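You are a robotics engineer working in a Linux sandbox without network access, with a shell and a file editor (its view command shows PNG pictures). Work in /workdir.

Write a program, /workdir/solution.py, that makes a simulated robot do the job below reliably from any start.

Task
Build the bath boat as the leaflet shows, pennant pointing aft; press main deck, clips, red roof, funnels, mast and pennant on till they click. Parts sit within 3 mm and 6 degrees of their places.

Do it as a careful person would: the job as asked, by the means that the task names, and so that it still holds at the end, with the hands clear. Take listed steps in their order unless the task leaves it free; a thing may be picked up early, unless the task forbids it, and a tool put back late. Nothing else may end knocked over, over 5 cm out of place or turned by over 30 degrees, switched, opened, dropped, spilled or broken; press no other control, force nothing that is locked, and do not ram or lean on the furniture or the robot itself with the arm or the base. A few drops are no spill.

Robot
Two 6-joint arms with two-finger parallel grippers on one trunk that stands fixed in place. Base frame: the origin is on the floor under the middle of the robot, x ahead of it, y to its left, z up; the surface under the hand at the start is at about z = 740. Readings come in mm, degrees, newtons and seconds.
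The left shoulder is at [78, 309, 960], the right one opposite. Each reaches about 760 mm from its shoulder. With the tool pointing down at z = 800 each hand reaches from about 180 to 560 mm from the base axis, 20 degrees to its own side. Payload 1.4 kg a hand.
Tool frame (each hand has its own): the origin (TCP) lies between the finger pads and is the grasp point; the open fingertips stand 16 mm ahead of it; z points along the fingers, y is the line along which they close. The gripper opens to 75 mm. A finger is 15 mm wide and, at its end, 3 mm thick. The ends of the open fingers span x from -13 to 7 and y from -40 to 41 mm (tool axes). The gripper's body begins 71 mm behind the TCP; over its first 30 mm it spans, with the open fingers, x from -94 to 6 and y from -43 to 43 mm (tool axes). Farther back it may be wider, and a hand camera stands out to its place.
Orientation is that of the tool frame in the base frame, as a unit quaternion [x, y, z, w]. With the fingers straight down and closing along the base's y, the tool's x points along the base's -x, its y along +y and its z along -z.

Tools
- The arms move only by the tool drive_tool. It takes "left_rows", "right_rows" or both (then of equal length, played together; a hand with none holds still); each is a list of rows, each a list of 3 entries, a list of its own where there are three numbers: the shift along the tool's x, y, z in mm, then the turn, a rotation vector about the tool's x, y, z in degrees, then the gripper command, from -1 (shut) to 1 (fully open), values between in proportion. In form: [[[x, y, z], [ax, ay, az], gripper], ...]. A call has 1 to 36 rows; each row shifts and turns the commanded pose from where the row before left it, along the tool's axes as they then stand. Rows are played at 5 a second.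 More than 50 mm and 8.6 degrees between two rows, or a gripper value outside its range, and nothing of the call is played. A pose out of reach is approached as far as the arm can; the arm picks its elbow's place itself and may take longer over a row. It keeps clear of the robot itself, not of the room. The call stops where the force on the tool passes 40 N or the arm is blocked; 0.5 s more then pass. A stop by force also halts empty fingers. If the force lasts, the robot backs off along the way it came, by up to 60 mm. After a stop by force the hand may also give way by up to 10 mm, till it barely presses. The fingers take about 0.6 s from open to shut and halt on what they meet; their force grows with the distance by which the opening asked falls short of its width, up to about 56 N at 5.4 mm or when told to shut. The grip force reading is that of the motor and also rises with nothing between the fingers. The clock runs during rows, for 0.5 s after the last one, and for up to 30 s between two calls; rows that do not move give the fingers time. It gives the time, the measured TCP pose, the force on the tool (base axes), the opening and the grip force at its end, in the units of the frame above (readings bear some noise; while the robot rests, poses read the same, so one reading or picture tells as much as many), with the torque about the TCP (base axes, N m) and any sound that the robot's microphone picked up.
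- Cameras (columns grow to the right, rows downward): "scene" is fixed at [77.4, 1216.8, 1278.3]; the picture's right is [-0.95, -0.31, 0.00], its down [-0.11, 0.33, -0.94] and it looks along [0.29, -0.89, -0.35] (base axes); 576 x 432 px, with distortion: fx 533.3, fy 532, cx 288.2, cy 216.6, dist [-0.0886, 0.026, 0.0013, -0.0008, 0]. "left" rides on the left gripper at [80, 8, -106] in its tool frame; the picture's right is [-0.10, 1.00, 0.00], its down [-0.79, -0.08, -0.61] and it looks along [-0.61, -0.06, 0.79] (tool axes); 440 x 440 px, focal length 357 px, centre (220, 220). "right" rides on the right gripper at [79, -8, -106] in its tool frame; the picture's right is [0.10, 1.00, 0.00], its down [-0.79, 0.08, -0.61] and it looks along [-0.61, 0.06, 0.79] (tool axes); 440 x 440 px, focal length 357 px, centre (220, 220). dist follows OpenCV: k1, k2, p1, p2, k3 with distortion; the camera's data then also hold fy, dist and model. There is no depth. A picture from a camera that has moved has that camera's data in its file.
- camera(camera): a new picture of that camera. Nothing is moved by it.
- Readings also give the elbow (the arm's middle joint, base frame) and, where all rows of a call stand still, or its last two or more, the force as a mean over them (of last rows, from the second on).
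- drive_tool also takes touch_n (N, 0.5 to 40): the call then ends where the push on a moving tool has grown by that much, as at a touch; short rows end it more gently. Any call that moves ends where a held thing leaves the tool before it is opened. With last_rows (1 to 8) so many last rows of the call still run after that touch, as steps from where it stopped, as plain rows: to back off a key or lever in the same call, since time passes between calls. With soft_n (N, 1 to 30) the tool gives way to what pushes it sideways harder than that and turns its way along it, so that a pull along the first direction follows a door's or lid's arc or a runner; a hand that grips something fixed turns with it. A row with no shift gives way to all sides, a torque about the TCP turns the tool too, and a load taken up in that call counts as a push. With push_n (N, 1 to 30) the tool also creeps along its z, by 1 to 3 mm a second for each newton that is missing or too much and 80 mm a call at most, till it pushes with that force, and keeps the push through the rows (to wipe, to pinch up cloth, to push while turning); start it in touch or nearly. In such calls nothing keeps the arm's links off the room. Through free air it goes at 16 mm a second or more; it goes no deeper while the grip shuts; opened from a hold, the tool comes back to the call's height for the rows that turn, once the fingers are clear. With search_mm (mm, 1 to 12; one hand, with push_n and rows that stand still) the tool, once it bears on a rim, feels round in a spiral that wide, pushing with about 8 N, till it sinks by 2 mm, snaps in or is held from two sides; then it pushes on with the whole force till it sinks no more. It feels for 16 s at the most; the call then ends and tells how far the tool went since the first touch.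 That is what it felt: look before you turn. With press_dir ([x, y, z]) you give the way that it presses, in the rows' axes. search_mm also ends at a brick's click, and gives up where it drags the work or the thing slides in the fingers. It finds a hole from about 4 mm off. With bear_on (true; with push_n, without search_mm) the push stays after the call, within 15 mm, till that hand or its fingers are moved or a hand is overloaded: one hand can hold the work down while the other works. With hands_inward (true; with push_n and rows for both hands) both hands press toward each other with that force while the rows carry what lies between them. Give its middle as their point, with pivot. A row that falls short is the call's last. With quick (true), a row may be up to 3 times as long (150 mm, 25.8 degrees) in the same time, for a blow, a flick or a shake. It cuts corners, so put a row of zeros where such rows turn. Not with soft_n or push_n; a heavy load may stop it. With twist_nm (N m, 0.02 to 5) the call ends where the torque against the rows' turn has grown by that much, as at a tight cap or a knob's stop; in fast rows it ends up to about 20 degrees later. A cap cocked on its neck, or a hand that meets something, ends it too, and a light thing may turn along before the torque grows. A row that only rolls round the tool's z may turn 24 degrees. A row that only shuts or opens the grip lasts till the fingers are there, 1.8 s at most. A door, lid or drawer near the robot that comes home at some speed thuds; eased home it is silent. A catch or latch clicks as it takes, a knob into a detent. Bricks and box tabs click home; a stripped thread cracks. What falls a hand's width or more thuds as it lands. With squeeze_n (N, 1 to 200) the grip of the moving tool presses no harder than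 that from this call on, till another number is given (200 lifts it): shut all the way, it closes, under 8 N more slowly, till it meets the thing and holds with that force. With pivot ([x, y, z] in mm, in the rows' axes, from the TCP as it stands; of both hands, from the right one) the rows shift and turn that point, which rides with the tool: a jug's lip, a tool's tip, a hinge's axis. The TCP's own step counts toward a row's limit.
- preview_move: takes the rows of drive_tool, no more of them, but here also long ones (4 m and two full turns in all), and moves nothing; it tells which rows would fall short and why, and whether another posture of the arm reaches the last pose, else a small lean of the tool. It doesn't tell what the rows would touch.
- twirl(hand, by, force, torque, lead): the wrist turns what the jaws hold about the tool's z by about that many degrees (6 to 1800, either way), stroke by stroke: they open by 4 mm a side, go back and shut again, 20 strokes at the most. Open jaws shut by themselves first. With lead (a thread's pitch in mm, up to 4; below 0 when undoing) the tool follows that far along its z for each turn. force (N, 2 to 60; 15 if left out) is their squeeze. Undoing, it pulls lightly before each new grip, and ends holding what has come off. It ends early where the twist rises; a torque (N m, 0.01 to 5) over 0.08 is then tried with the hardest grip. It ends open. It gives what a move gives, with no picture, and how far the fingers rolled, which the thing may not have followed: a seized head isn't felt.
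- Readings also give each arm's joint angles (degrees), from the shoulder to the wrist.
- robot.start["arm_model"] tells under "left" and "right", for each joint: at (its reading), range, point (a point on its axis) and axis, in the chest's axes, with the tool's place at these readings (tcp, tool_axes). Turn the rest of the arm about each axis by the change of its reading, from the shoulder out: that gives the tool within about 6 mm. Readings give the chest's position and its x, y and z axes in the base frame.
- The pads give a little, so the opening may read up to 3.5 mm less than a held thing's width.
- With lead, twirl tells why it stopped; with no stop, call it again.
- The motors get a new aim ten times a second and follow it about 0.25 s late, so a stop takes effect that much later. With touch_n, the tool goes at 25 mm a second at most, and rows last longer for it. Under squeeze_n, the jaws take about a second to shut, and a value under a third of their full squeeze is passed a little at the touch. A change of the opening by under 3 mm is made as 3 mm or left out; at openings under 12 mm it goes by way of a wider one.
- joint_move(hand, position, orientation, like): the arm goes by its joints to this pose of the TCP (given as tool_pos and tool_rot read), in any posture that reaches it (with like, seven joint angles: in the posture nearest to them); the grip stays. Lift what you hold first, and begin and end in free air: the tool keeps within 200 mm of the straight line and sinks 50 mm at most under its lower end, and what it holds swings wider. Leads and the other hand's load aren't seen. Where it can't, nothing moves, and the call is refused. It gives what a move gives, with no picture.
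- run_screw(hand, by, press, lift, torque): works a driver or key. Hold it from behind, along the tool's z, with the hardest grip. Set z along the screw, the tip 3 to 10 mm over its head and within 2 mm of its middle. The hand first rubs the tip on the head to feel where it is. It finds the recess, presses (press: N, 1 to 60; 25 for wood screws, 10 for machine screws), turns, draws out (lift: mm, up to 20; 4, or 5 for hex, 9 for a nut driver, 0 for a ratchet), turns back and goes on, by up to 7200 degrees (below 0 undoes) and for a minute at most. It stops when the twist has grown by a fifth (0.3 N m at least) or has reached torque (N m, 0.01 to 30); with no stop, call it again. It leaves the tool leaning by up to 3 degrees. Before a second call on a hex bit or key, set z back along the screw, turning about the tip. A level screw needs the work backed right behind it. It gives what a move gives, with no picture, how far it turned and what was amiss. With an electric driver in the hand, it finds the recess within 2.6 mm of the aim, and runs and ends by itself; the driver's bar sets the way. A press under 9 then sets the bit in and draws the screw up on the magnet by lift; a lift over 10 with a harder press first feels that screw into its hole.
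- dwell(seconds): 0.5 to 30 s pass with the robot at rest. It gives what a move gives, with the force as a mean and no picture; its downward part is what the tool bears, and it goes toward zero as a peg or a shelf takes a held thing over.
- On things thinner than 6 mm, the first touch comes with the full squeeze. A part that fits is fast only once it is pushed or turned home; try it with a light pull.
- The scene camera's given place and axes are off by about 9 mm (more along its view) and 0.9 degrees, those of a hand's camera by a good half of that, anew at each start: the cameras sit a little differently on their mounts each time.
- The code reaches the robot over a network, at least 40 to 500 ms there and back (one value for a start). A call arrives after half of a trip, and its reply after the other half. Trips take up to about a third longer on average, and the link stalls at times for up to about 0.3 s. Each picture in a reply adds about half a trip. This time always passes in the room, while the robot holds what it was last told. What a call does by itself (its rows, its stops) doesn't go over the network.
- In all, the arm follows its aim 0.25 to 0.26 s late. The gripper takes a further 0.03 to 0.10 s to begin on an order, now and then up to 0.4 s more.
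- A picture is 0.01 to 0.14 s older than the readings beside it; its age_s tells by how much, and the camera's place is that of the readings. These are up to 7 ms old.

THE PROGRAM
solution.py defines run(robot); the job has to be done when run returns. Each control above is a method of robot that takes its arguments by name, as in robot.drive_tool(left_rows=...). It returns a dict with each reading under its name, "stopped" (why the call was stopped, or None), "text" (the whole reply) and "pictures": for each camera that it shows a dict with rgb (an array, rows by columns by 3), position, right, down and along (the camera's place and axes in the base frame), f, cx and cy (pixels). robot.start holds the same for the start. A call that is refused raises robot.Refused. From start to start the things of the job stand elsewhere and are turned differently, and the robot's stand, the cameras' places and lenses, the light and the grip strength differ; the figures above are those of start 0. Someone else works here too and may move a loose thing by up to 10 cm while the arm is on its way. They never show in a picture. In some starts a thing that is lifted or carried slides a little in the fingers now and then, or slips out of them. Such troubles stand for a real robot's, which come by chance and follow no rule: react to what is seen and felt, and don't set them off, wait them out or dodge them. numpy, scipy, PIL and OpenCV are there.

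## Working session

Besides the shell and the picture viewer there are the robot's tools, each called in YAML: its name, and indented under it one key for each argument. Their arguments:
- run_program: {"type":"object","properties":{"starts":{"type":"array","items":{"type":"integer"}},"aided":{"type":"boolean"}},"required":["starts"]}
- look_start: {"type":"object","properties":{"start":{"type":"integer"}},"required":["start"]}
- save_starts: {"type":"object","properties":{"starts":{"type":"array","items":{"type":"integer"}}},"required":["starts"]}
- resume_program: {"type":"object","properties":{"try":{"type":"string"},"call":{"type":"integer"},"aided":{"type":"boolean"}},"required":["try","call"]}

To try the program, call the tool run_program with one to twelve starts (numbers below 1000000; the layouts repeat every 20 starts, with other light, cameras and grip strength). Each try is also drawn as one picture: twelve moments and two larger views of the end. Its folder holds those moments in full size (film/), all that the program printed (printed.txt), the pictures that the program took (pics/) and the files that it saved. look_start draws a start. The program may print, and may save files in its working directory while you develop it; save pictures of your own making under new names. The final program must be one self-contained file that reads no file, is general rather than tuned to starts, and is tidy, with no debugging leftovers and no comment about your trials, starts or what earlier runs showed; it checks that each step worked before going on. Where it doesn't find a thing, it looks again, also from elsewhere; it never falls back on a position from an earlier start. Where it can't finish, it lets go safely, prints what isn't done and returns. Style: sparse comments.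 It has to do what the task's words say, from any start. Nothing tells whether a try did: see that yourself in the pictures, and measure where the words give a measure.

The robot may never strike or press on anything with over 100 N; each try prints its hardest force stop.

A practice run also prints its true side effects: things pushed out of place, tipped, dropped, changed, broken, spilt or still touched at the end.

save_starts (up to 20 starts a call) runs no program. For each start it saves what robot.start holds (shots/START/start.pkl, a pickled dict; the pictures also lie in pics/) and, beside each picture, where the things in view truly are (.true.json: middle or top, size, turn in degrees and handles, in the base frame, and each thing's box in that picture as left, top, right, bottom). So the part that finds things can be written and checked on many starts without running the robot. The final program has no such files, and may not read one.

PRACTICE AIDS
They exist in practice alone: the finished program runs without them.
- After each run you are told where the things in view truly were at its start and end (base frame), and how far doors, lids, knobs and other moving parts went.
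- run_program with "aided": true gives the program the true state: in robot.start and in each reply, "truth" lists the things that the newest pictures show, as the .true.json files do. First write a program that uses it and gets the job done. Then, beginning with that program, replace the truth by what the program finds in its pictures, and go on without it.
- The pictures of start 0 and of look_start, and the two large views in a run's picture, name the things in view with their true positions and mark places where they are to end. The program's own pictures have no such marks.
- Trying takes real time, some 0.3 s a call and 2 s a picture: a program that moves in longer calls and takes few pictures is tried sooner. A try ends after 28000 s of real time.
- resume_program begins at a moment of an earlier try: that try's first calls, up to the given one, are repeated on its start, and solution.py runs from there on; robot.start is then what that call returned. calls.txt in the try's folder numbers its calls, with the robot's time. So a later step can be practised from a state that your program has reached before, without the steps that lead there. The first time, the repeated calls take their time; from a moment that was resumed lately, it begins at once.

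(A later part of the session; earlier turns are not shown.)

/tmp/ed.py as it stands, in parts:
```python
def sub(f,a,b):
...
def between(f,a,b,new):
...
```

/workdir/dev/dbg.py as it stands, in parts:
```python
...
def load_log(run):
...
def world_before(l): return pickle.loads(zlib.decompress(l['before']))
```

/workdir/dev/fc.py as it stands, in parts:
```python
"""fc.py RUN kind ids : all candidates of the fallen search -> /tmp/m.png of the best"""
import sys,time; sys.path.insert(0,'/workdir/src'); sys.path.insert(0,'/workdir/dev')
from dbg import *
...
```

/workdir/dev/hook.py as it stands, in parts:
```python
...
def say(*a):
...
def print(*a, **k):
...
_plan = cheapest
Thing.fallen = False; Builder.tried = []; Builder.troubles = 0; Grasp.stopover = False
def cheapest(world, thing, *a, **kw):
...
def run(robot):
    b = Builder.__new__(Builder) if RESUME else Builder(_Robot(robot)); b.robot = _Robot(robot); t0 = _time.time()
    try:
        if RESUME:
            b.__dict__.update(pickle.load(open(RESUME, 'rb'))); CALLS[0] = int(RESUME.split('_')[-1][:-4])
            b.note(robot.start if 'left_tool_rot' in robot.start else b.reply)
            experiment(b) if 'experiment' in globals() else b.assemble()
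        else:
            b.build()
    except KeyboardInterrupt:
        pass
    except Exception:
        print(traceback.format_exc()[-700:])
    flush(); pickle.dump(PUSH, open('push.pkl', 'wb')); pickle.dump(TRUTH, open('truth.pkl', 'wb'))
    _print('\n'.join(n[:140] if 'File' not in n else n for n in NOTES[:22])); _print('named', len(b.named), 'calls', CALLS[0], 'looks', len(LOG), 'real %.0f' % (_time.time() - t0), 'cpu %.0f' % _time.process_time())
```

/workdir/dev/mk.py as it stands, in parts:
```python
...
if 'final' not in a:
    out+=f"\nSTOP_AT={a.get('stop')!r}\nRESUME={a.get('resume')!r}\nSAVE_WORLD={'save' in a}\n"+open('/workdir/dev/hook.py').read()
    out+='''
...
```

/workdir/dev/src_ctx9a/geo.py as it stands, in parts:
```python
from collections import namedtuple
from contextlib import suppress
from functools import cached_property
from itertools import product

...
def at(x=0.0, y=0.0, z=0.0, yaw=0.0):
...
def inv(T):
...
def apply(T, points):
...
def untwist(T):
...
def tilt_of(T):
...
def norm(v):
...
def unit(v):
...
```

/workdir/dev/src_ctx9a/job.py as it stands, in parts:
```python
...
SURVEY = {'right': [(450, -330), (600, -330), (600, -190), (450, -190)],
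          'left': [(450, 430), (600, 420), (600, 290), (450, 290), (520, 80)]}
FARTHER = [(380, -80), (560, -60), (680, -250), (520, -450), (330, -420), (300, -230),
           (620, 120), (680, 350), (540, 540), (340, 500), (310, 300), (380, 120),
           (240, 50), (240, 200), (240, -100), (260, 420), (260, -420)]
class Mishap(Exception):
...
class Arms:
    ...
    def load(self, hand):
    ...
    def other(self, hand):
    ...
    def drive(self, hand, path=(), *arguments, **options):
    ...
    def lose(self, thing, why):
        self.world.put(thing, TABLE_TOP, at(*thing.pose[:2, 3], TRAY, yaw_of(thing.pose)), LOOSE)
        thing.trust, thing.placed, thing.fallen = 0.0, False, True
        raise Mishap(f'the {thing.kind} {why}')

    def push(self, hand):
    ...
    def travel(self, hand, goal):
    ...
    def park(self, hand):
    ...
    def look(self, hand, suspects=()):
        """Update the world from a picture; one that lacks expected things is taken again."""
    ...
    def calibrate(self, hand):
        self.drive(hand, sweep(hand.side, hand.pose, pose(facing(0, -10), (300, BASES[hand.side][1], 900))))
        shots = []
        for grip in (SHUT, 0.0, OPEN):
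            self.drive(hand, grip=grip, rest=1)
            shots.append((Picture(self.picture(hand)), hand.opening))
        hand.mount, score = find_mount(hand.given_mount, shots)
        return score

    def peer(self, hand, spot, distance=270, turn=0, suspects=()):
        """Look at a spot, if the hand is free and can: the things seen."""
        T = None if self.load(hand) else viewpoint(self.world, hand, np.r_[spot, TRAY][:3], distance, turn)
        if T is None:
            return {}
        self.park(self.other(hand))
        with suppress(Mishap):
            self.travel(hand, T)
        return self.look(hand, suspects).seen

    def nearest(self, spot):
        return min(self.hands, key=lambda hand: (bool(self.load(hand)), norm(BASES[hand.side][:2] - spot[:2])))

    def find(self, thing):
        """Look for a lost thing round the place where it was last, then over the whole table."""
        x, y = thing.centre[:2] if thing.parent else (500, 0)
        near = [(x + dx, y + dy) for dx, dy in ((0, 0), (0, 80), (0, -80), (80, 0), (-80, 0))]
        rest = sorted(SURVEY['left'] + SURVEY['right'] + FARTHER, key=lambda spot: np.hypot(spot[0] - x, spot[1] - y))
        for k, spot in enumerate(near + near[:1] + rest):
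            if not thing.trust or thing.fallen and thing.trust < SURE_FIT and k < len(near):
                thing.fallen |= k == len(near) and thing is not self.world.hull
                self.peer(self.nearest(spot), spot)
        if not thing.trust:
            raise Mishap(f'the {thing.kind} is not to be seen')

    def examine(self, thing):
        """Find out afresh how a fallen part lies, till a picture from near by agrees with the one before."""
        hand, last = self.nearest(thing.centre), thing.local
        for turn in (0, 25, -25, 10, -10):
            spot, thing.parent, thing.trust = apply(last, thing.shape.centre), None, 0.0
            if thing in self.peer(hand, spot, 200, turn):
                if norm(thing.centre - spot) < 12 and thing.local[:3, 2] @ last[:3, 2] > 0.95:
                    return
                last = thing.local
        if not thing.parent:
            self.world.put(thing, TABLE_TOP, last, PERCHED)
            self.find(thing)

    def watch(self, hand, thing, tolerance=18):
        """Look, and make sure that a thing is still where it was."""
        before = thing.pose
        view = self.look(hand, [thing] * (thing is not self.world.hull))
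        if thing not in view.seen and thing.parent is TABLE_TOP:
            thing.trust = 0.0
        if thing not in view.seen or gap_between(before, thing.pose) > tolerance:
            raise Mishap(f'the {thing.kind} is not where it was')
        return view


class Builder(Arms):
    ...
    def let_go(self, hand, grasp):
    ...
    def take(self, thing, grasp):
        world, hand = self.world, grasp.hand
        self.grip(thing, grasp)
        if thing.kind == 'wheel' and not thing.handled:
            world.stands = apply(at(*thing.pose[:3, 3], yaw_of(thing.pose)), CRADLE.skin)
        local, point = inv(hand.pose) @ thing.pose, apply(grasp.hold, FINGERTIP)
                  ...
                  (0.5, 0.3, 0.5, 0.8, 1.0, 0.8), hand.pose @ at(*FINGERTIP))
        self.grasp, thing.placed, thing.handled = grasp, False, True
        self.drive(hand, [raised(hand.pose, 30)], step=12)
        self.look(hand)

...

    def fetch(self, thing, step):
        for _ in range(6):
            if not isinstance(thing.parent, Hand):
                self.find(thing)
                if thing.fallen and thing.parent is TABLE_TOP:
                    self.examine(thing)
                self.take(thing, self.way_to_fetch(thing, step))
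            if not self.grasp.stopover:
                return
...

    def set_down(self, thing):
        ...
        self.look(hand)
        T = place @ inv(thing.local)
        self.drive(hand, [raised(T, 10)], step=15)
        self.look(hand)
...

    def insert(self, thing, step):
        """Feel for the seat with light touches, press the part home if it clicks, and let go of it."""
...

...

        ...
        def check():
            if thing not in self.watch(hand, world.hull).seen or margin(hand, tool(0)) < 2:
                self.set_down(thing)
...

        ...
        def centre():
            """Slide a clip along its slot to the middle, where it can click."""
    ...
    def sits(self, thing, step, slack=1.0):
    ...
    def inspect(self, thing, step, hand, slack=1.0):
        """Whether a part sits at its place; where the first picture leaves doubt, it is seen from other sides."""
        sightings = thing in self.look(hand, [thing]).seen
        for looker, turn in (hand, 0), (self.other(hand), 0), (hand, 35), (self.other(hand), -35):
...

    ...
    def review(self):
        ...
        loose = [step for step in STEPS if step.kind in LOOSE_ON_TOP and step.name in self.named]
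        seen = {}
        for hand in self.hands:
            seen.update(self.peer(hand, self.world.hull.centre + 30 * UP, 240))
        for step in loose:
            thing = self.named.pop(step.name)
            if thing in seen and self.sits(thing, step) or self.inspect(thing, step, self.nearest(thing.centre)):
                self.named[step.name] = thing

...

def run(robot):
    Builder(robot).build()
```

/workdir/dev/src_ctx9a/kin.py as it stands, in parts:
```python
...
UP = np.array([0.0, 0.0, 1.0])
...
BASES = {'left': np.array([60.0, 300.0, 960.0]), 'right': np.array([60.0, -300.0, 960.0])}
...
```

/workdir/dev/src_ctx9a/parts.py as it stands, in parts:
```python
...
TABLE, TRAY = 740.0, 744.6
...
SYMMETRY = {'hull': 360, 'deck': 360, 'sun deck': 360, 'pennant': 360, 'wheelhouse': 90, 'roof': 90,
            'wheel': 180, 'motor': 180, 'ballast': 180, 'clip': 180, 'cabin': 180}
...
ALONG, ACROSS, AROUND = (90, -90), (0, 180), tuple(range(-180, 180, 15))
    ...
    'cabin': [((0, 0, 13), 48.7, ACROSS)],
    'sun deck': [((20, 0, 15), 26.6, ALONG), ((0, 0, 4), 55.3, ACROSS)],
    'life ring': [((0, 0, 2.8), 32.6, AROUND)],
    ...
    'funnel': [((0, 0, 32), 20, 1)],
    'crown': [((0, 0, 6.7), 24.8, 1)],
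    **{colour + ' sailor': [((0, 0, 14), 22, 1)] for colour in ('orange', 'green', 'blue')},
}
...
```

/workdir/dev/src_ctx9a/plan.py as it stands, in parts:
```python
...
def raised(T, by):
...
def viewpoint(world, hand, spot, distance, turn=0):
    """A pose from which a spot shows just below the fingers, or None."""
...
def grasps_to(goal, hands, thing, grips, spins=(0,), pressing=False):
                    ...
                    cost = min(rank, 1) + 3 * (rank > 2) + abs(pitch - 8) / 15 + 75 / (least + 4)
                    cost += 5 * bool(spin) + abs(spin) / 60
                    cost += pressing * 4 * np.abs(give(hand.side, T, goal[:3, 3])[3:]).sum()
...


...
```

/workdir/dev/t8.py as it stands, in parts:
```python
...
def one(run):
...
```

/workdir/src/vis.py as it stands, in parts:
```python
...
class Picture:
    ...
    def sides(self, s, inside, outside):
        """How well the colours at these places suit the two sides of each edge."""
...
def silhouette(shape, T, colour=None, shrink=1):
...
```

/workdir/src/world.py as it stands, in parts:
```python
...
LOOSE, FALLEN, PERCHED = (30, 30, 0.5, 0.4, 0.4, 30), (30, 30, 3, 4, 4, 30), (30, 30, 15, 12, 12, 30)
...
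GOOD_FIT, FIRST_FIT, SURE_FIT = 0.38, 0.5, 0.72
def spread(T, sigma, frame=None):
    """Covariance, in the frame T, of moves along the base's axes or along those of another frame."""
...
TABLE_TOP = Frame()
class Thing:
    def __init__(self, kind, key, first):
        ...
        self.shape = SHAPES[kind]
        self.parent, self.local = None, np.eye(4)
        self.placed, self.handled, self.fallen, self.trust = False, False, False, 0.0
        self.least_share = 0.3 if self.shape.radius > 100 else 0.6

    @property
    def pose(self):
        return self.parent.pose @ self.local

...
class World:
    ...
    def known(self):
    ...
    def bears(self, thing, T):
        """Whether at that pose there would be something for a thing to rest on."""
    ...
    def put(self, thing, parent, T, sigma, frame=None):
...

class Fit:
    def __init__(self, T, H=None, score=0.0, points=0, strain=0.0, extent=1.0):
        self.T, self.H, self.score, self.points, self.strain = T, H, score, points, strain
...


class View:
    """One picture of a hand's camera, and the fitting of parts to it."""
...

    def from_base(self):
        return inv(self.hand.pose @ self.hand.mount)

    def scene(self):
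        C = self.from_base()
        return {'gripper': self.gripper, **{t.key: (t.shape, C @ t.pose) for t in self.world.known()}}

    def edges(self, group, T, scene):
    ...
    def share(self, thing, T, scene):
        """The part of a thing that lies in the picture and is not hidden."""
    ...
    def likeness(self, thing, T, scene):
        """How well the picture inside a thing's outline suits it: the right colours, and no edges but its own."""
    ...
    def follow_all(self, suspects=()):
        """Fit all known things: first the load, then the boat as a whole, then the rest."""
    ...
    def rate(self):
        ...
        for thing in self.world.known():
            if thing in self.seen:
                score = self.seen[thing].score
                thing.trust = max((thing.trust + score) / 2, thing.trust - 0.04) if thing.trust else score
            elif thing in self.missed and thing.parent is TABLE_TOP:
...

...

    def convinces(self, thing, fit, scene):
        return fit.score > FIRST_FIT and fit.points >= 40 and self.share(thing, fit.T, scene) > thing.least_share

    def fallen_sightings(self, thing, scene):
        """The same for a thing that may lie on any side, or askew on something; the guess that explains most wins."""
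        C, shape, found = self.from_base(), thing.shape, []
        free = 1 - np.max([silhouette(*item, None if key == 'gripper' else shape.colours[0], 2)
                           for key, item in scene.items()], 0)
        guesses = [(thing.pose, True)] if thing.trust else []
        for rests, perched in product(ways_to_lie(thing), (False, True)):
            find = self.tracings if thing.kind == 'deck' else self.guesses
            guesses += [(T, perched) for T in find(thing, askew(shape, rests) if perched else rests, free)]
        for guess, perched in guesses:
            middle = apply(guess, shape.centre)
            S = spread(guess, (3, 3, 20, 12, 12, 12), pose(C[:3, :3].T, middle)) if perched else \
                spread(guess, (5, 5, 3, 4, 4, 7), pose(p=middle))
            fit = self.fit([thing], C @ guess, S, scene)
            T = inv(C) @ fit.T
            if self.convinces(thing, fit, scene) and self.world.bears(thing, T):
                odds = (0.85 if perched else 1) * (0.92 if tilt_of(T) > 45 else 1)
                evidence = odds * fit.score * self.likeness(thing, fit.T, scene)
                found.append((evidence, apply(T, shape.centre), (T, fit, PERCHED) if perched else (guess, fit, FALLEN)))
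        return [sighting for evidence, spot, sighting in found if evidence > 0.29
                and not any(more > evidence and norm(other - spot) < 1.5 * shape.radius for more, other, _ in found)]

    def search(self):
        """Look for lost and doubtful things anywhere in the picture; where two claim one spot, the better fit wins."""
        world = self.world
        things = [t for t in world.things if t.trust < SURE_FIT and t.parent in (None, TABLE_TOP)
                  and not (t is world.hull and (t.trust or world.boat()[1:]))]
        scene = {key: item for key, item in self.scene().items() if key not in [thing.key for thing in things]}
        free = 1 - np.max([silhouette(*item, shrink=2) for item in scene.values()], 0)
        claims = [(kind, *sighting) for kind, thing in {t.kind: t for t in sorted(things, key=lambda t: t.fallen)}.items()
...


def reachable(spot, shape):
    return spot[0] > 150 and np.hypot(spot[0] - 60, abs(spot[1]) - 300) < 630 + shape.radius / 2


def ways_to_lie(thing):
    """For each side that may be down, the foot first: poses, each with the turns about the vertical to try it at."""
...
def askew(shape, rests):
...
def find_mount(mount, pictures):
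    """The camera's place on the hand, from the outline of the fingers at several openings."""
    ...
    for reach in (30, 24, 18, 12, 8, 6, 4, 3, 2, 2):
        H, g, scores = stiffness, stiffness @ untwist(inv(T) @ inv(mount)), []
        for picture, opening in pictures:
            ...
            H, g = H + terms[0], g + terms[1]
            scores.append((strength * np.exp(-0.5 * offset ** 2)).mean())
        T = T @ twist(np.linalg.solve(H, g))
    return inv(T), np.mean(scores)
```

View /tmp/m.png

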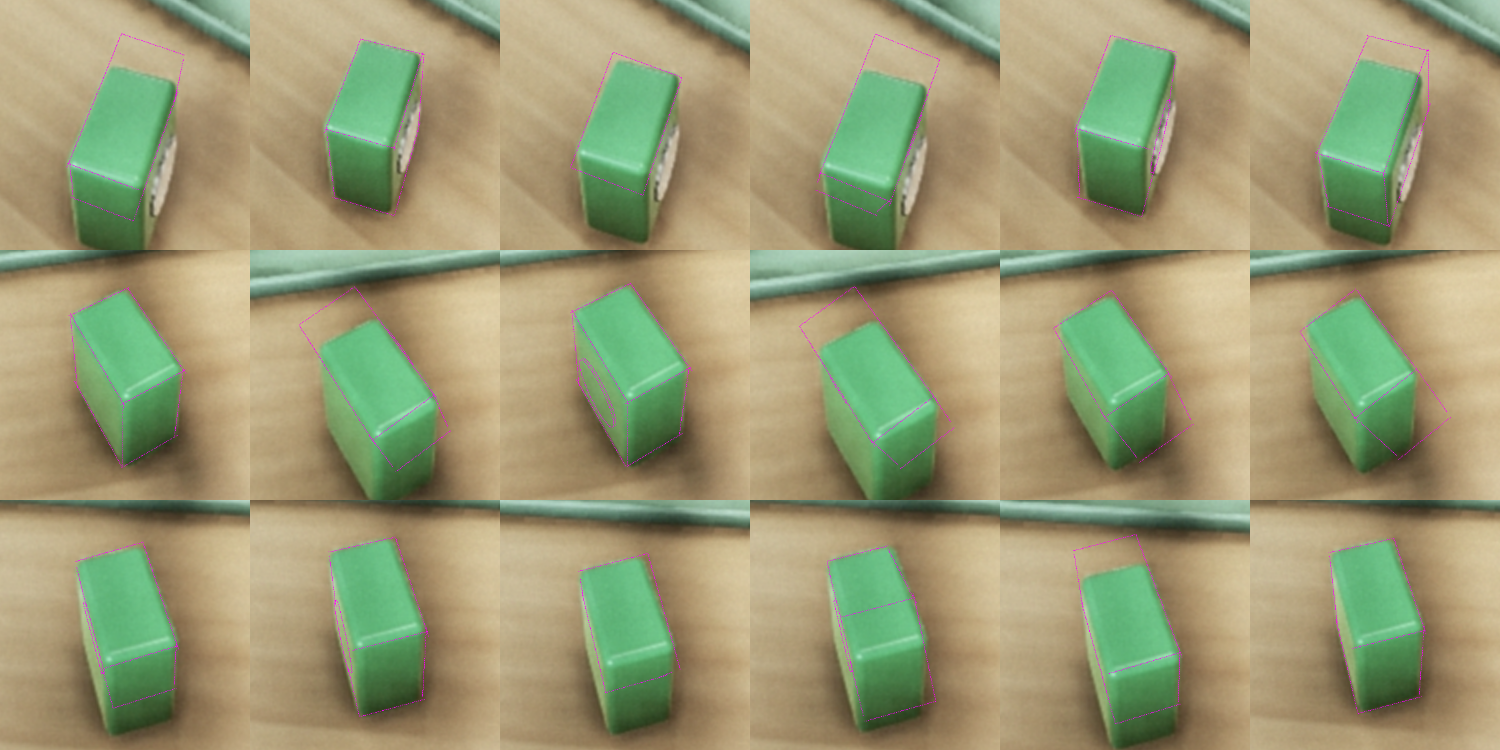

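```bash
cd /workdir; export OMP_NUM_THREADS=1 OPENBLAS_NUM_THREADS=1; sed -n '/sun deck was dropped/,$p' runs/042_start0/debug.txt | grep -E "LOOK|grasp|!!!|PLACED" | cut -c1-200 | head -9;  sed -n '/motor was dropped/,$p' runs/042_start3/debug.txt | grep -E "grasp|!!!|PLACED|MOVED" | cut -c1-200 | sed -n 17,50p; python3 dev/v.py 042_start0 131 132 133 s=400 c=3; cp /tmp/m.png /tmp/m1.png;  python3 dev/v.py 042_start3 57 77 80 95 s=400 c=4; python3 -c "
import cv2,numpy as np
cv2.imwrite('/tmp/m.png',np.hstack([cv2.imread('/tmp/m1.png')[:,:800],cv2.imread('/tmp/m.png')[:,:1200]]))"
```

```text
!!!!! 423 Trouble: the sun deck was dropped on purpose
 425 LOOK#131 r sun:77 funne:82 funne:81 MISS[]   FOUND['sun deck 8'] MOVED['sun deck 8[ 33.2 -25.1   1.2]']  11.1s
 427 LOOK#132 r funne:81 funne:83 wheel:64 sun:72 MISS[]   FOUND['sun deck 8']   10.9s
   grasp NONE sun deck 8 [ 621.9 -114.   746.4] [ 0.1  0.  -1. ]
   grasp NONE sun deck 8 [ 621.9 -114.   746.4] [ 0.1  0.  -1. ]
   grasp NONE sun deck 8 [ 621.9 -114.   746.4] [ 0.1  0.  -1. ]
   grasp NONE sun deck 8 [ 621.9 -114.   746.4] [ 0.1  0.  -1. ]
 429 LOOK#133 r sun:81 funne:77 funne:76 wheel:79 MISS[]      0.3s
!!!!! 429 Trouble: there is no way to grip the sun deck
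   grasp motor 1 right yaw 89 pitch -43 -> 50 spin 0 at [  0.8   0.   10.4] cost 9.6 thing [ 302.3 -314.4  767.6] 87.7 down [ 1.  0.  0.] goal [ 490.   50.  740.] [ 0. -0. -1.] 1.8s
 186 LOOK#66 r motor:86 MISS[]    MOVED['motor 1[-0.2 25.2  0.9]']  5.9s
!!!!! 188 Trouble: the fingers missed the motor
   grasp motor 1 right yaw -90 pitch -39 -> 45 spin 0 at [ 3.1  0.   8.4] cost 10.4 thing [ 302.5 -291.2  767.2] -89.4 down [ 1. -0. -0.] goal [ 490.3   49.   742.1] [ 0.1 -0.  -1. ] 2.4s
 211 LOOK#75 r motor:60 hull:80 deck:87 wheel:79 cabin:84 balla:56 MISS[]    MOVED['ballast 2[ -1.7 -18.6   0.2]']  0.4s
   grasp motor 1 left yaw 19 pitch 15 -> 15 spin 0 at [  0.   0.  10.] cost 5.1 thing [ 489.1   46.7  741.7] -71.4 down [-0.  0. -1.] 0.5s
   PLACED motor [ 0.4 -0.2  0.1 -0.4  0.1 -0.1] click False hull [ 357.3   41.1  740.6] -88.9
   grasp NONE ballast 2 [ 570.2  548.3  744.9] [-0.  0. -1.]
!!!!! 251 Trouble: there is no way to grip the ballast
 277 LOOK#100 l balla:43 MISS[]   FOUND['ballast 2'] MOVED['ballast 2[ 13.1   0.    5.9]']  2.2s
   grasp NONE ballast 2 [ 498.4  673.3  756.3] [ 0.2 -0.1 -1. ]
   grasp ballast 2 left yaw 2 pitch 30 -> 40 spin 60 at [  0.   0.  10.] cost 10.9 thing [ 498.4  673.3  756.3] 4.1 down [ 0.2 -0.1 -1. ] 0.1s
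!!!!! 289 Trouble: the ballast is not where it was
 318 LOOK#121 l balla:44 MISS[]    MOVED['ballast 2[-4.   3.6 -6.1]']  3.8s
   grasp NONE ballast 2 [ 470.7  681.   734.7] [-0.  0. -1.]
   grasp ballast 2 left yaw 90 pitch 25 -> 25 spin 0 at [  0.   0.  10.] cost 6.3 thing [ 470.7  681.   734.7] -0.3 down [-0.  0. -1.] 0.2s
 327 LOOK#125 l balla:58 MISS[]    MOVED['ballast 2[ -7.5 -11.7  12.4]']  21.5s
!!!!! 327 Trouble: the ballast is not where it was
 350 LOOK#137 l balla:41 MISS[]   FOUND['ballast 2'] MOVED['ballast 2[-12.3   1.7  -1.7]']  1.9s
 355 LOOK#140 l deck:87 balla:40 cabin:90 MISS[]   FOUND['ballast 2'] MOVED['ballast 2[ 7.4 -1.5  3.1]']  4.2s
   grasp NONE ballast 2 [ 517.2  673.1  750.5] [-0. -0. -1.]
   grasp ballast 2 left yaw 0 pitch 35 -> 35 spin -60 at [  0.   0.  10.] cost 12.0 thing [ 517.2  673.1  750.5] 179.9 down [-0. -0. -1.] 0.1s
 362 LOOK#143 l balla:50 MISS[]    MOVED['ballast 2[-1.7 10.7 -2.9]']  8.1s
!!!!! 362 Trouble: the ballast is not where it was
 391 LOOK#158 l balla:40 MISS[]   FOUND['ballast 2'] MOVED['ballast 2[ 7.9 18.  -6.4]']  2.2s
   grasp NONE ballast 2 [ 502.5  669.5  755.4] [-0.1  0.2 -1. ]
   grasp ballast 2 left yaw 0 pitch 41 -> 35 spin 60 at [  0.   0.  10.] cost 13.3 thing [ 502.5  669.5  755.4] -3.2 down [-0.1  0.2 -1. ] 0.3s
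!!!!! 407 Trouble: the ballast is not where it was
   grasp NONE ballast 2 [ 474.3  459.4  797. ] [-0.  -0.3 -1. ]
   grasp ballast 2 left yaw 1 pitch -2 -> 15 spin 60 at [  0.   0.  10.] cost 10.0 thing [ 474.3  459.4  797. ] 91.2 down [-0.  -0.3 -1. ] 0.1s
 452 LOOK#188 l deck:87 cabin:97 balla:76 clip:76 clip:80 MISS[]    MOVED['ballast 2[-49.7   1.3 -16.9]']  10.7s
!!!!! 454 Trouble: the fingers missed the ballast
   grasp ballast 2 left yaw 0 pitch 6 -> 5 spin 0 at [  0.   0.  10.] cost 3.9 thing [ 414.7  454.3  744.8] -89.9 down [-0. -0. -1.] 0.2s
!!!!! 468 Trouble: the ballast was dropped on purpose
```

View /tmp/m.png

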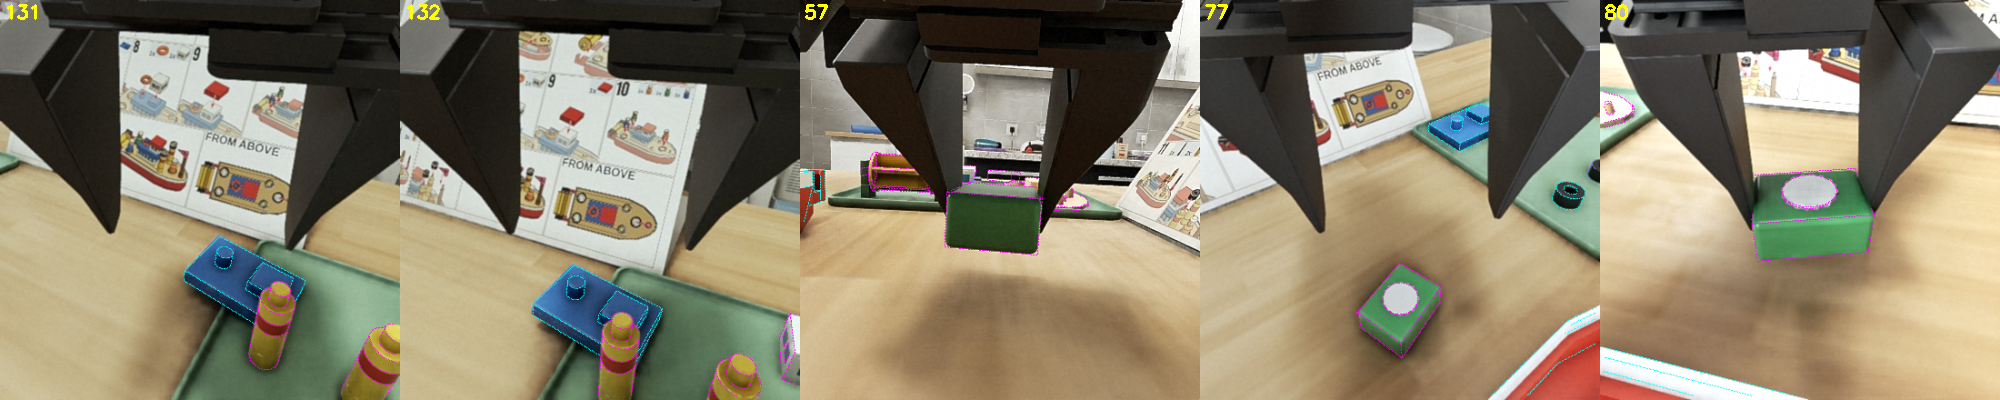

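```bash
cd /workdir; export OMP_NUM_THREADS=1 OPENBLAS_NUM_THREADS=1; python3 - <<'E'
import sys; sys.path.insert(0,'/workdir/dev')
from ed import *
sub('geo','from contextlib import suppress\n','from contextlib import suppress\nfrom copy import copy\n')
sub('world',"self.parent, self.local = None, np.eye(4)","self.parent, self.local = None, at(500, 0, TRAY)")
sub('world',"return self.parent.pose @ self.local","return (self.parent or TABLE_TOP).pose @ self.local")
sub('world','''    def from_base(self):
        return inv(self.hand.pose @ self.hand.mount)

    def scene(self):
        C = self.from_base()
        return {'gripper': self.gripper, **{t.key: (t.shape, C @ t.pose) for t in self.world.known()}}
''','''    def __contains__(self, thing):
        return thing in self.seen

    def from_base(self):
        return inv(self.hand.pose @ self.hand.mount)

    def scene(self, without=()):
        C = self.from_base()
        return {'gripper': self.gripper, **{t.key: (t.shape, C @ t.pose) for t in self.world.known() if t not in without}}

    def grazes(self, fit):
        return self.from_base()[:3, 2] @ unit(fit.T[:3, 3]) > -0.26
''')
sub('world','''            if thing in self.seen:
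                score = self.seen[thing].score
''','''            if thing in self and not self.grazes(self.seen[thing]):
                score = self.seen[thing].score
''')
between('world','    def convinces(','    def search(','''    def convinces(self, thing, fit, scene):
        return (fit.score > FIRST_FIT and fit.points >= 40 and not self.grazes(fit)
                and self.share(thing, fit.T, scene) > thing.least_share)

    def weigh(self, thing, guess, S, scene):
        """The fit from a guess, and how much speaks for it."""
        fit = self.fit([thing], self.from_base() @ guess, S, scene)
        shows = fit.points >= 30 and self.share(thing, fit.T, scene) > 0.3
        return fit, fit.merit * self.likeness(thing, fit.T, scene) if shows else 0.0

    def landings(self, thing, scene):
        """How a fallen part may lie, on any side or askew on something; the likeliest way first."""
        C, shape, found = self.from_base(), thing.shape, []
        free = 1 - np.max([silhouette(*item, None if key == 'gripper' else shape.colours[0], 2)
                           for key, item in scene.items()], 0)
        find = self.tracings if thing.kind == 'deck' else self.guesses
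        for rests, perched in product(ways_to_lie(thing), (False, True)):
            for guess in find(thing, askew(shape, rests) if perched else rests, free):
                sight = pose(C[:3, :3].T if perched else None, apply(guess, shape.centre))
                S = spread(guess, (3, 3, 20, 12, 12, 12) if perched else (5, 5, 3, 4, 4, 7), sight)
                fit, evidence = self.weigh(thing, guess, S, scene)
                T = inv(C) @ fit.T
                odds = (0.85 if perched else 1) * (0.92 if tilt_of(T) > 45 else 1)
                if evidence and self.world.bears(thing, T):
                    found.append(Landing(odds * evidence, odds, T, fit))
        return sorted(found, key=lambda landing: -landing.evidence)

    def fallen_sightings(self, thing, scene):
        return [(way.pose, way.fit, PERCHED) for way in self.landings(thing, scene)
                if way.evidence > 0.26 and self.convinces(thing, way.fit, scene)][:1]

''')
sub('world',"scene = {key: item for key, item in self.scene().items() if key not in [thing.key for thing in things]}","scene = self.scene(things)")
sub('world','''class Fit:
''','''Landing = namedtuple('Landing', 'evidence odds pose fit')


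class Fit:
''')
sub('world','''def reachable(spot, shape):''','''def verdict(views, thing, spot):
    """The pose of a fallen part near a spot that suits all views best, and how well it does."""
    scenes, best = [view.scene([thing]) for view in views], (0.0, None)
    for view, scene in zip(views, scenes):
        near = [way for way in view.landings(thing, scene)
                if norm(apply(way.pose, thing.shape.centre) - spot) < 30 + thing.shape.radius]
        for way in near[:5]:
            S = spread(way.pose, (2.5, 2.5, 2.5, 2, 2, 3))
            evidence = way.odds * np.mean([v.weigh(thing, way.pose, S, s)[1] for v, s in zip(views, scenes)])
            best = max(best, (evidence, way.pose), key=lambda option: option[0])
    return best


def reachable(spot, shape):''')
E
cat > dev/fv.py <<'E'
"""fv.py : multi-view verdict on logged looks"""
import sys,time; sys.path.insert(0,'/workdir/src'); sys.path.insert(0,'/workdir/dev')
from dbg import *
import world
np.set_printoptions(precision=1,suppress=True,linewidth=200)
SET=[('042_start3','motor',(29,30,31),(300,388,765),'x, z=(3,-9,0)'),('042_start3','motor',(21,22),(419,205,752),'top'),('042_start3','ballast',(96,97,98,99),(498,673,756),'FALSE'),('042_start3','ballast',(118,119,120,121),(470,681,740),'FALSE'),
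('042_start3','ballast',(134,135,136,137),(517,673,750),'FALSE'),('041_start4','cabin',(110,111,115),(502,274,770),'?'),('041_start0','motor',(22,25,26),(403,157,771),'foot'),('041_start3','motor',(21,22,23),(453,197,758),'y'),
('038_start49','cabin',(19,22,23),(256,60,756),'top'),('041_start4','motor',(28,29,30),(298,397,765),'x'),('041_start2','ballast',(34,35),(508,245,756),'y'),('042_start5','deck',(55,56,59),(540,180,756),'foot'),('042_start5','ballast',(35,36,37),None,'?')]
_w=View.weigh; rec=[]
def wg(self,thing,guess,S,scene):
    r=_w(self,thing,guess,S,scene); f=sys._getframe(1)
    if f.f_code.co_name in('verdict','<listcomp>'): rec.append((r[1],guess))
    return r
View.weigh=wg
for run,kind,ids,spot,label in SET[int(sys.argv[1])::int(sys.argv[2])]:
    L=load_log(run); views=[]; t0=time.time()
    for i in ids:
        l=L[i]; w=world_before(l); h=w.hands[l['side']]; t=[t for t in w.things if t.kind==kind and not t.placed][0]
        if spot is None: spot=apply(l['things'][t.key][1],t.shape.centre)
        t.parent=None; v=View(w,h,cv2.imdecode(l['rgb'],1)); v.follow_all(); views.append(v)
    rec.clear(); e,T=verdict(views,t,np.array(spot)); n=len(ids)
    print(run,kind,label,'-> %.2f'%e,*((apply(T,t.shape.centre),'down',-T[2,:3]*10,'z',T[:3,2]*10) if e else ()),'%.0fs'%(time.time()-t0))
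    opts=sorted([([r[0] for r in rec[k:k+n]],rec[k][1]) for k in range(0,len(rec),n)],key=lambda o:-sum(o[0]))
    for ev,P in [o for o in opts if o[1] is T][:1]+[o for o in opts if o[1][:3,2]@T[:3,2]<0.8 or abs(o[1][2,:3]@T[2,:3])<0.8][:1]: print('      ',np.array(ev).round(2).tolist(),apply(P,t.shape.centre),-P[2,:3]*10,P[:3,2]*10)
E
python3 dev/fv.py 0 2 > /tmp/o0 2>&1 & python3 dev/fv.py 1 2 > /tmp/o1 2>&1; wait; cat /tmp/o0 /tmp/o1 | cut -c1-150
```

```text
042_start3 motor x, z=(3,-9,0) -> 0.30 [299.8 387.6 765.8] down [10.   0.1 -0.2] z [-3.8  9.2  0.2] 14s
       [0.45, 0.31, 0.21] [299.8 387.6 765.8] [10.   0.1 -0.2] [-3.8  9.2  0.2]
       [0.41, 0.24, 0.31] [301.1 388.3 763.2] [10.   0.4  0.1] [ 3.6 -9.3 -0.1]
042_start3 ballast FALSE -> 0.37 [475.8 676.8 751.3] down [ -0.4  -0.4 -10. ] z [-0.4 -0.4 10. ] 23s
       [0.5, 0.28, 0.32, 0.36] [475.8 676.8 751.3] [ -0.4  -0.4 -10. ] [-0.4 -0.4 10. ]
       [0.38, 0.3, 0.46, 0.29] [489.3 675.6 752.3] [ 0.   0.3 10. ] [ -0.    0.3 -10. ]
042_start3 ballast FALSE -> 0.00 9s
041_start0 motor foot -> 0.29 [403.3 158.7 771.5] down [ 0.3 -1.1 -9.9] z [-1.1 -0.3  9.9] 14s
       [0.28, 0.35, 0.38] [403.3 158.7 771.5] [ 0.3 -1.1 -9.9] [-1.1 -0.3  9.9]
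       [0.12, 0.3, 0.34] [421.7 155.4 760.4] [-0.6 10.  -0.1] [-10.   -0.7   0.1]
038_start49 cabin top -> 0.36 [255.6  60.  756.4] down [ 0.  0. 10.] z [ -0.  -0. -10.] 32s
       [0.3, 0.41, 0.47] [255.6  60.  756.4] [ 0.  0. 10.] [ -0.  -0. -10.]
       [0.16, 0.3, 0.42] [255.6  60.9 757.2] [ -0.1   0.1 -10. ] [ 0.1  0.1 10. ]
041_start2 ballast y -> 0.60 [508.7 244.7 756.2] down [-0.2 10.  -0.9] z [ 6.6 -7.4  0.9] 41s
       [0.6, 0.71] [508.7 244.7 756.2] [-0.2 10.  -0.9] [ 6.6 -7.4  0.9]
       [0.6, 0.7] [508.7 244.7 756.2] [ 0.2 10.   0.9] [-6.6  7.4 -0.9]
042_start5 ballast ? -> 0.73 [464.8 213.8 752.2] down [ 1.   0.2 -9.9] z [ 0.  -1.   9.9] 30s
       [0.74, 0.72, 0.74] [464.8 213.8 752.2] [ 1.   0.2 -9.9] [ 0.  -1.   9.9]
       [0.74, 0.73, 0.75] [464.8 213.8 752.2] [ 1.  -0.2  9.9] [ 0.   1.  -9.9]
042_start3 motor top -> 0.61 [418.9 206.7 752.9] down [ 0.   0.3 10. ] z [  0.3  -0.  -10. ] 10s
       [0.71, 0.61] [418.9 206.7 752.9] [ 0.   0.3 10. ] [  0.3  -0.  -10. ]
       [0.68, 0.35] [395.8 213.1 797.3] [ 8.3 -0.4  5.5] [-8.3  1.2 -5.5]
042_start3 ballast FALSE -> 0.00 11s
041_start4 cabin ? -> 0.66 [502.1 273.9 769.5] down [-0.1 -5.  -8.7] z [ 5.  -0.   8.7] 33s
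       [0.8, 0.74, 0.79] [502.1 273.9 769.5] [-0.1 -5.  -8.7] [ 5.  -0.   8.7]
       [0.78, 0.74, 0.78] [502.2 273.9 769.5] [ 0.1  4.9 -8.7] [ 4.9 -0.   8.7]
041_start3 motor y -> 0.42 [450.8 197.4 758.7] down [ 0.  10.   0.3] z [-6.1  7.9 -0.3] 16s
       [0.44, 0.4, 0.51] [450.8 197.4 758.7] [ 0.  10.   0.3] [-6.1  7.9 -0.3]
       [0.35, 0.33, 0.44] [453.2 195.8 756.9] [-0.  10.  -0.6] [ 6.1 -7.9  0.6]
041_start4 motor x -> 0.45 [305.4 385.1 764.4] down [10.   0.3 -0.8] z [ 4.3 -9.   0.8] 15s
       [0.43, 0.63, 0.39] [305.4 385.1 764.4] [10.   0.3 -0.8] [ 4.3 -9.   0.8]
       [0.29, 0.71, 0.3] [304.3 387.4 763.3] [10.   0.9 -0.1] [-4.6  8.9  0.1]
042_start5 deck foot -> 0.73 [539.2 181.9 756.3] down [  0.6   0.  -10. ] z [ 0.  -0.6 10. ] 23s
       [0.74, 0.68, 0.77] [539.2 181.9 756.3] [  0.6   0.  -10. ] [ 0.  -0.6 10. ]
```

```bash
cd /workdir; export OMP_NUM_THREADS=1 OPENBLAS_NUM_THREADS=1; python3 - <<'E'
import sys; sys.path.insert(0,'/workdir/dev')
from ed import *
sub('world',"self.placed, self.handled, self.fallen, self.trust = False, False, False, 0.0\n","self.placed, self.handled, self.fallen, self.trust = False, False, False, 0.0\n        self.laid_up = np.zeros(3)  # where its top pointed when it was laid down\n")
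sub('world',"            evidence = way.odds * np.mean([v.weigh(thing, way.pose, S, s)[1] for v, s in zip(views, scenes)])\n",
"            odds = way.odds * (1.25 if way.pose[:3, 2] @ thing.laid_up > 0.7 else 1)\n            evidence = odds * np.mean([v.weigh(thing, way.pose, S, s)[1] for v, s in zip(views, scenes)])\n")
sub('world',"return spot[0] > 150 and np.hypot(","return spot[0] > 150 and abs(spot[1]) < 620 and np.hypot(")
sub('job','''        thing.trust, thing.placed, thing.fallen = 0.0, False, True
''','''        thing.trust, thing.placed, thing.fallen, thing.laid_up = 0.0, False, True, np.zeros(3)
''')
between('job','    def peer(','    def watch(','''    def peer(self, hand, spot, distance=270, turn=0, suspects=()):
        """A view of a spot, if the hand is free and can get one."""
        T = None if self.load(hand) else viewpoint(self.world, hand, np.r_[spot, TRAY][:3], distance, turn)
        if T is None:
            return ()
        self.park(self.other(hand))
        with suppress(Mishap):
            self.travel(hand, T)
        return self.look(hand, suspects)

    def nearest(self, spot):
        return min(self.hands, key=lambda hand: (bool(self.load(hand)), norm(BASES[hand.side][:2] - spot[:2])))

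    def find(self, thing):
        """Look for a lost thing round the place where it was last, then over the whole table."""
        x, y = thing.centre[:2]
        near = [(x + dx, y + dy) for dx, dy in ((0, 0), (0, 80), (0, -80), (80, 0), (-80, 0))]
        rest = sorted(SURVEY['left'] + SURVEY['right'] + FARTHER, key=lambda spot: np.hypot(spot[0] - x, spot[1] - y))
        for k, spot in enumerate(near + near[:1] + rest):
            if thing.trust and (not thing.fallen or self.examine(thing)):
                return
            thing.fallen |= k == len(near) and thing is not self.world.hull
            self.peer(self.nearest(spot), spot)
        raise Mishap(f'the {thing.kind} is not to be seen')

    def examine(self, thing):
        """Settle how a fallen part lies, and whether it is there at all, by pictures from three sides."""
        hand, last, spot, views = self.nearest(thing.centre), thing.pose, thing.centre, []
        for looker, turn in (self.other(hand), 0), *product([hand], (50, -50, 0, 25, -25)):
            self.world.put(thing, TABLE_TOP, last, PERCHED)
            thing.trust = 1.0
            view = len(views) < 3 and self.peer(looker, spot, 210, turn)
            if view:
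                view.hand = copy(looker)
                views.append(view)
        evidence, T = verdict(views, thing, spot)
        if evidence > 0.25:
            self.world.put(thing, TABLE_TOP, T, (3, 3, 2, 2, 2, 3))
        thing.parent, thing.trust = (TABLE_TOP, 1.0) if evidence > 0.25 else (None, 0.0)
        return bool(thing.trust)

''')
sub('job','''                if thing.fallen and thing.parent is TABLE_TOP:
                    self.examine(thing)
''','')
sub('job',"self.grasp, thing.placed, thing.handled = grasp, False, True","self.grasp, thing.placed, thing.fallen, thing.handled = grasp, False, False, True")
between('job','''        T = place @ inv(thing.local)
        self.drive(hand, [raised(T, 10)], step=15)''','''    def insert(''','''        self.drive(hand, [raised(place, 18) @ inv(thing.local)], step=15)
        self.look(hand)
        for lift in range(12, -12, -3):
            if self.push(hand) < 7:
                self.drive(hand, [raised(place, lift) @ inv(thing.local)], step=3, rest=2, touching=True)
        self.world.put(thing, TABLE_TOP, place, FALLEN)
        thing.fallen, thing.trust, thing.laid_up = True, 1.0, place[:3, 2]
        self.let_go(hand, self.grasp)

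''')
sub('job','''        seen = {}
        for hand in self.hands:
            seen.update(self.peer(hand, self.world.hull.centre + 30 * UP, 240))
''','''        views = [self.peer(hand, self.world.hull.centre + 30 * UP, 240) for hand in self.hands]
''')
sub('job',"            if thing in seen and self.sits(thing, step) or self.inspect(","            seen = any(thing in view for view in views)\n            if seen and self.sits(thing, step) or self.inspect(")
sub('job',"thing not in view.seen and thing.parent","thing not in view and thing.parent")
sub('job',"thing not in view.seen or gap","thing not in view or gap")
sub('job',"self.watch(hand, world.hull).seen or","self.watch(hand, world.hull) or")
sub('job',"thing in self.look(hand, [thing]).seen","thing in self.look(hand, [thing])")
sub('job',"""        hand.mount, score = find_mount(hand.given_mount, shots)
        return score
""","""        hand.mount = find_mount(hand.given_mount, shots)
""")
sub('world',"H, g, scores = stiffness, stiffness @ untwist(inv(T) @ inv(mount)), []","H, g = stiffness, stiffness @ untwist(inv(T) @ inv(mount))")
sub('world',"            scores.append((strength * np.exp(-0.5 * offset ** 2)).mean())\n","")
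sub('world',"return inv(T), np.mean(scores)","return inv(T)")
sub('parts',"((0, 0, 4), 55.3, ACROSS)],","((0, 0, 4), 55.3, ACROSS), ((-21.8, 0, 16), 13.4, AROUND)],")
sub('parts',"""    'crown': [((0, 0, 6.7), 24.8, 1)],
""","""    'pennant': [((0, 0, 9), 14, 1), ((0, 0, 10), 20.3, 2)],
    'crown': [((0, 0, 6.7), 24.8, 1)],
""")
sub('plan',"cost += 5 * bool(spin) + abs(spin) / 60","cost += 5 * bool(spin) + abs(spin) / 60 + 6 * (headings is AROUND and thing.kind in SYMMETRY)")
s=open('dev/hook.py').read().replace("Thing.fallen = False;","Thing.fallen = False; Thing.laid_up = np.zeros(3);")
s=s.replace("def run(robot):","""_verdict = verdict
def verdict(views, thing, spot):
    t0 = _time.process_time(); e, T = _verdict(views, thing, spot)
    say('   VERDICT', thing.key, len(views), 'views %.2f' % e, *((apply(T, thing.shape.centre), 'down', -T[2, :3], 'z', T[:3, 2]) if e else ()), '%.0fs' % (_time.process_time() - t0))
    return e, T
def run(robot):""").replace("NOTES[:22]","(NOTES if len(NOTES) < 15 else NOTES[:7] + ['...'] + NOTES[-7:])")
open('dev/hook.py','w').write(s)
s=open('dev/dbg.py').read()
print('laid_up' in s, 'fallen' in s)
E
grep -n "fallen\|find_mount" dev/dbg.py dev/t8.py; grep -n "\.seen" src/job.py; sed -n '/===== ballast/,/===== deck/p' runs/042_start5/debug.txt | grep -E "LOOK|grasp|!!!" | cut -c1-180 | sed -n 6,16p
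```

```text
False False
  99 LOOK#34 l hull:74 deck:92 wheel:80 balla:78 motor:66 clip:82 MISS[]   FOUND['ballast 2'] MOVED['ballast 2[14.1  2.7 -0.1]']  0.5s
 101 LOOK#35 l hull:76 deck:93 wheel:90 motor:57 clip:87 balla:82 MISS[]   FOUND['ballast 2']   12.1s
   grasp ballast 2 left yaw -104 pitch -4 -> 0 spin 0 at [  0.   0.  10.] cost 5.2 thing [ 464.7  214.8  742.9] -104.4 down [ 0.1  0.  -1. ] 0.4s
 103 LOOK#36 l hull:78 wheel:85 balla:90 motor:72 MISS[]      0.4s
!!!!! 103 Trouble: the ballast is not where it was
 105 LOOK#37 l hull:76 deck:94 wheel:90 motor:61 clip:89 balla:79 MISS[]   FOUND['ballast 2']   10.5s
   grasp ballast 2 left yaw -104 pitch 12 -> 15 spin 0 at [  0.   0.  10.] cost 7.0 thing [ 464.5  214.7  742.8] -104.7 down [ 0.1  0.  -1. ] 0.5s
 107 LOOK#38 l hull:79 wheel:86 balla:91 motor:78 MISS[]      0.4s
!!!!! 107 Trouble: the ballast is not where it was
 109 LOOK#39 l hull:77 deck:94 wheel:89 motor:61 clip:88 balla:83 MISS[]   FOUND['ballast 2']   11.8s
   grasp ballast 2 left yaw -104 pitch -4 -> 0 spin 0 at [  0.   0.  10.] cost 7.2 thing [ 464.3  214.6  743.4] -104.5 down [ 0.1  0.  -1. ] 0.5s
```

```bash
cd /workdir; export OMP_NUM_THREADS=1 OPENBLAS_NUM_THREADS=1; python3 - <<'E'
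import sys; sys.path.insert(0,'/workdir/dev')
from ed import *
between('job','''        if evidence > 0.25:
''','''    def watch(''','''        if evidence < 0.25:
            thing.parent, thing.trust = None, 0.0
            return False
        self.world.put(thing, TABLE_TOP, T, (3, 3, 2, 3, 3, 3))
        thing.fallen, thing.trust = False, 1.0
        return True

''')
sub('job',"self.grasp, thing.placed, thing.fallen, thing.handled = grasp, False, False, True","self.grasp, thing.placed, thing.handled = grasp, False, True")
sub('job','''    def fetch(self, thing, step):
''','''    def fetch(self, thing, step):
        thing.fallen |= thing.handled and thing.parent is TABLE_TOP and self.troubles % 2
''')
s=open('dev/dbg.py').read()
open('dev/dbg.py','w').write(s+"\nThing.laid_up = np.zeros(3)\n")
E
sed -n '/def fetch/,/def set_down/p' src/job.py; python3 dev/mk.py exp=dev/exp_drop.py stop='orange sailor'; timeout 500 python3 dev/t8.py 015 | tail -1
```

```text
    def fetch(self, thing, step):
        thing.fallen |= thing.handled and thing.parent is TABLE_TOP and self.troubles % 2
        for _ in range(6):
            if not isinstance(thing.parent, Hand):
                self.find(thing)
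                self.take(thing, self.way_to_fetch(thing, step))
            if not self.grasp.stopover:
                return
            self.set_down(thing)
        raise Mishap(f'the {thing.kind} keeps lying badly')

    def set_down(self, thing):
miss 0 false 0 ok 252 cpu/run 13, misses of trusted 0.00 err p50/90/max [4.2 6.7 8.5] trust 0.824
```

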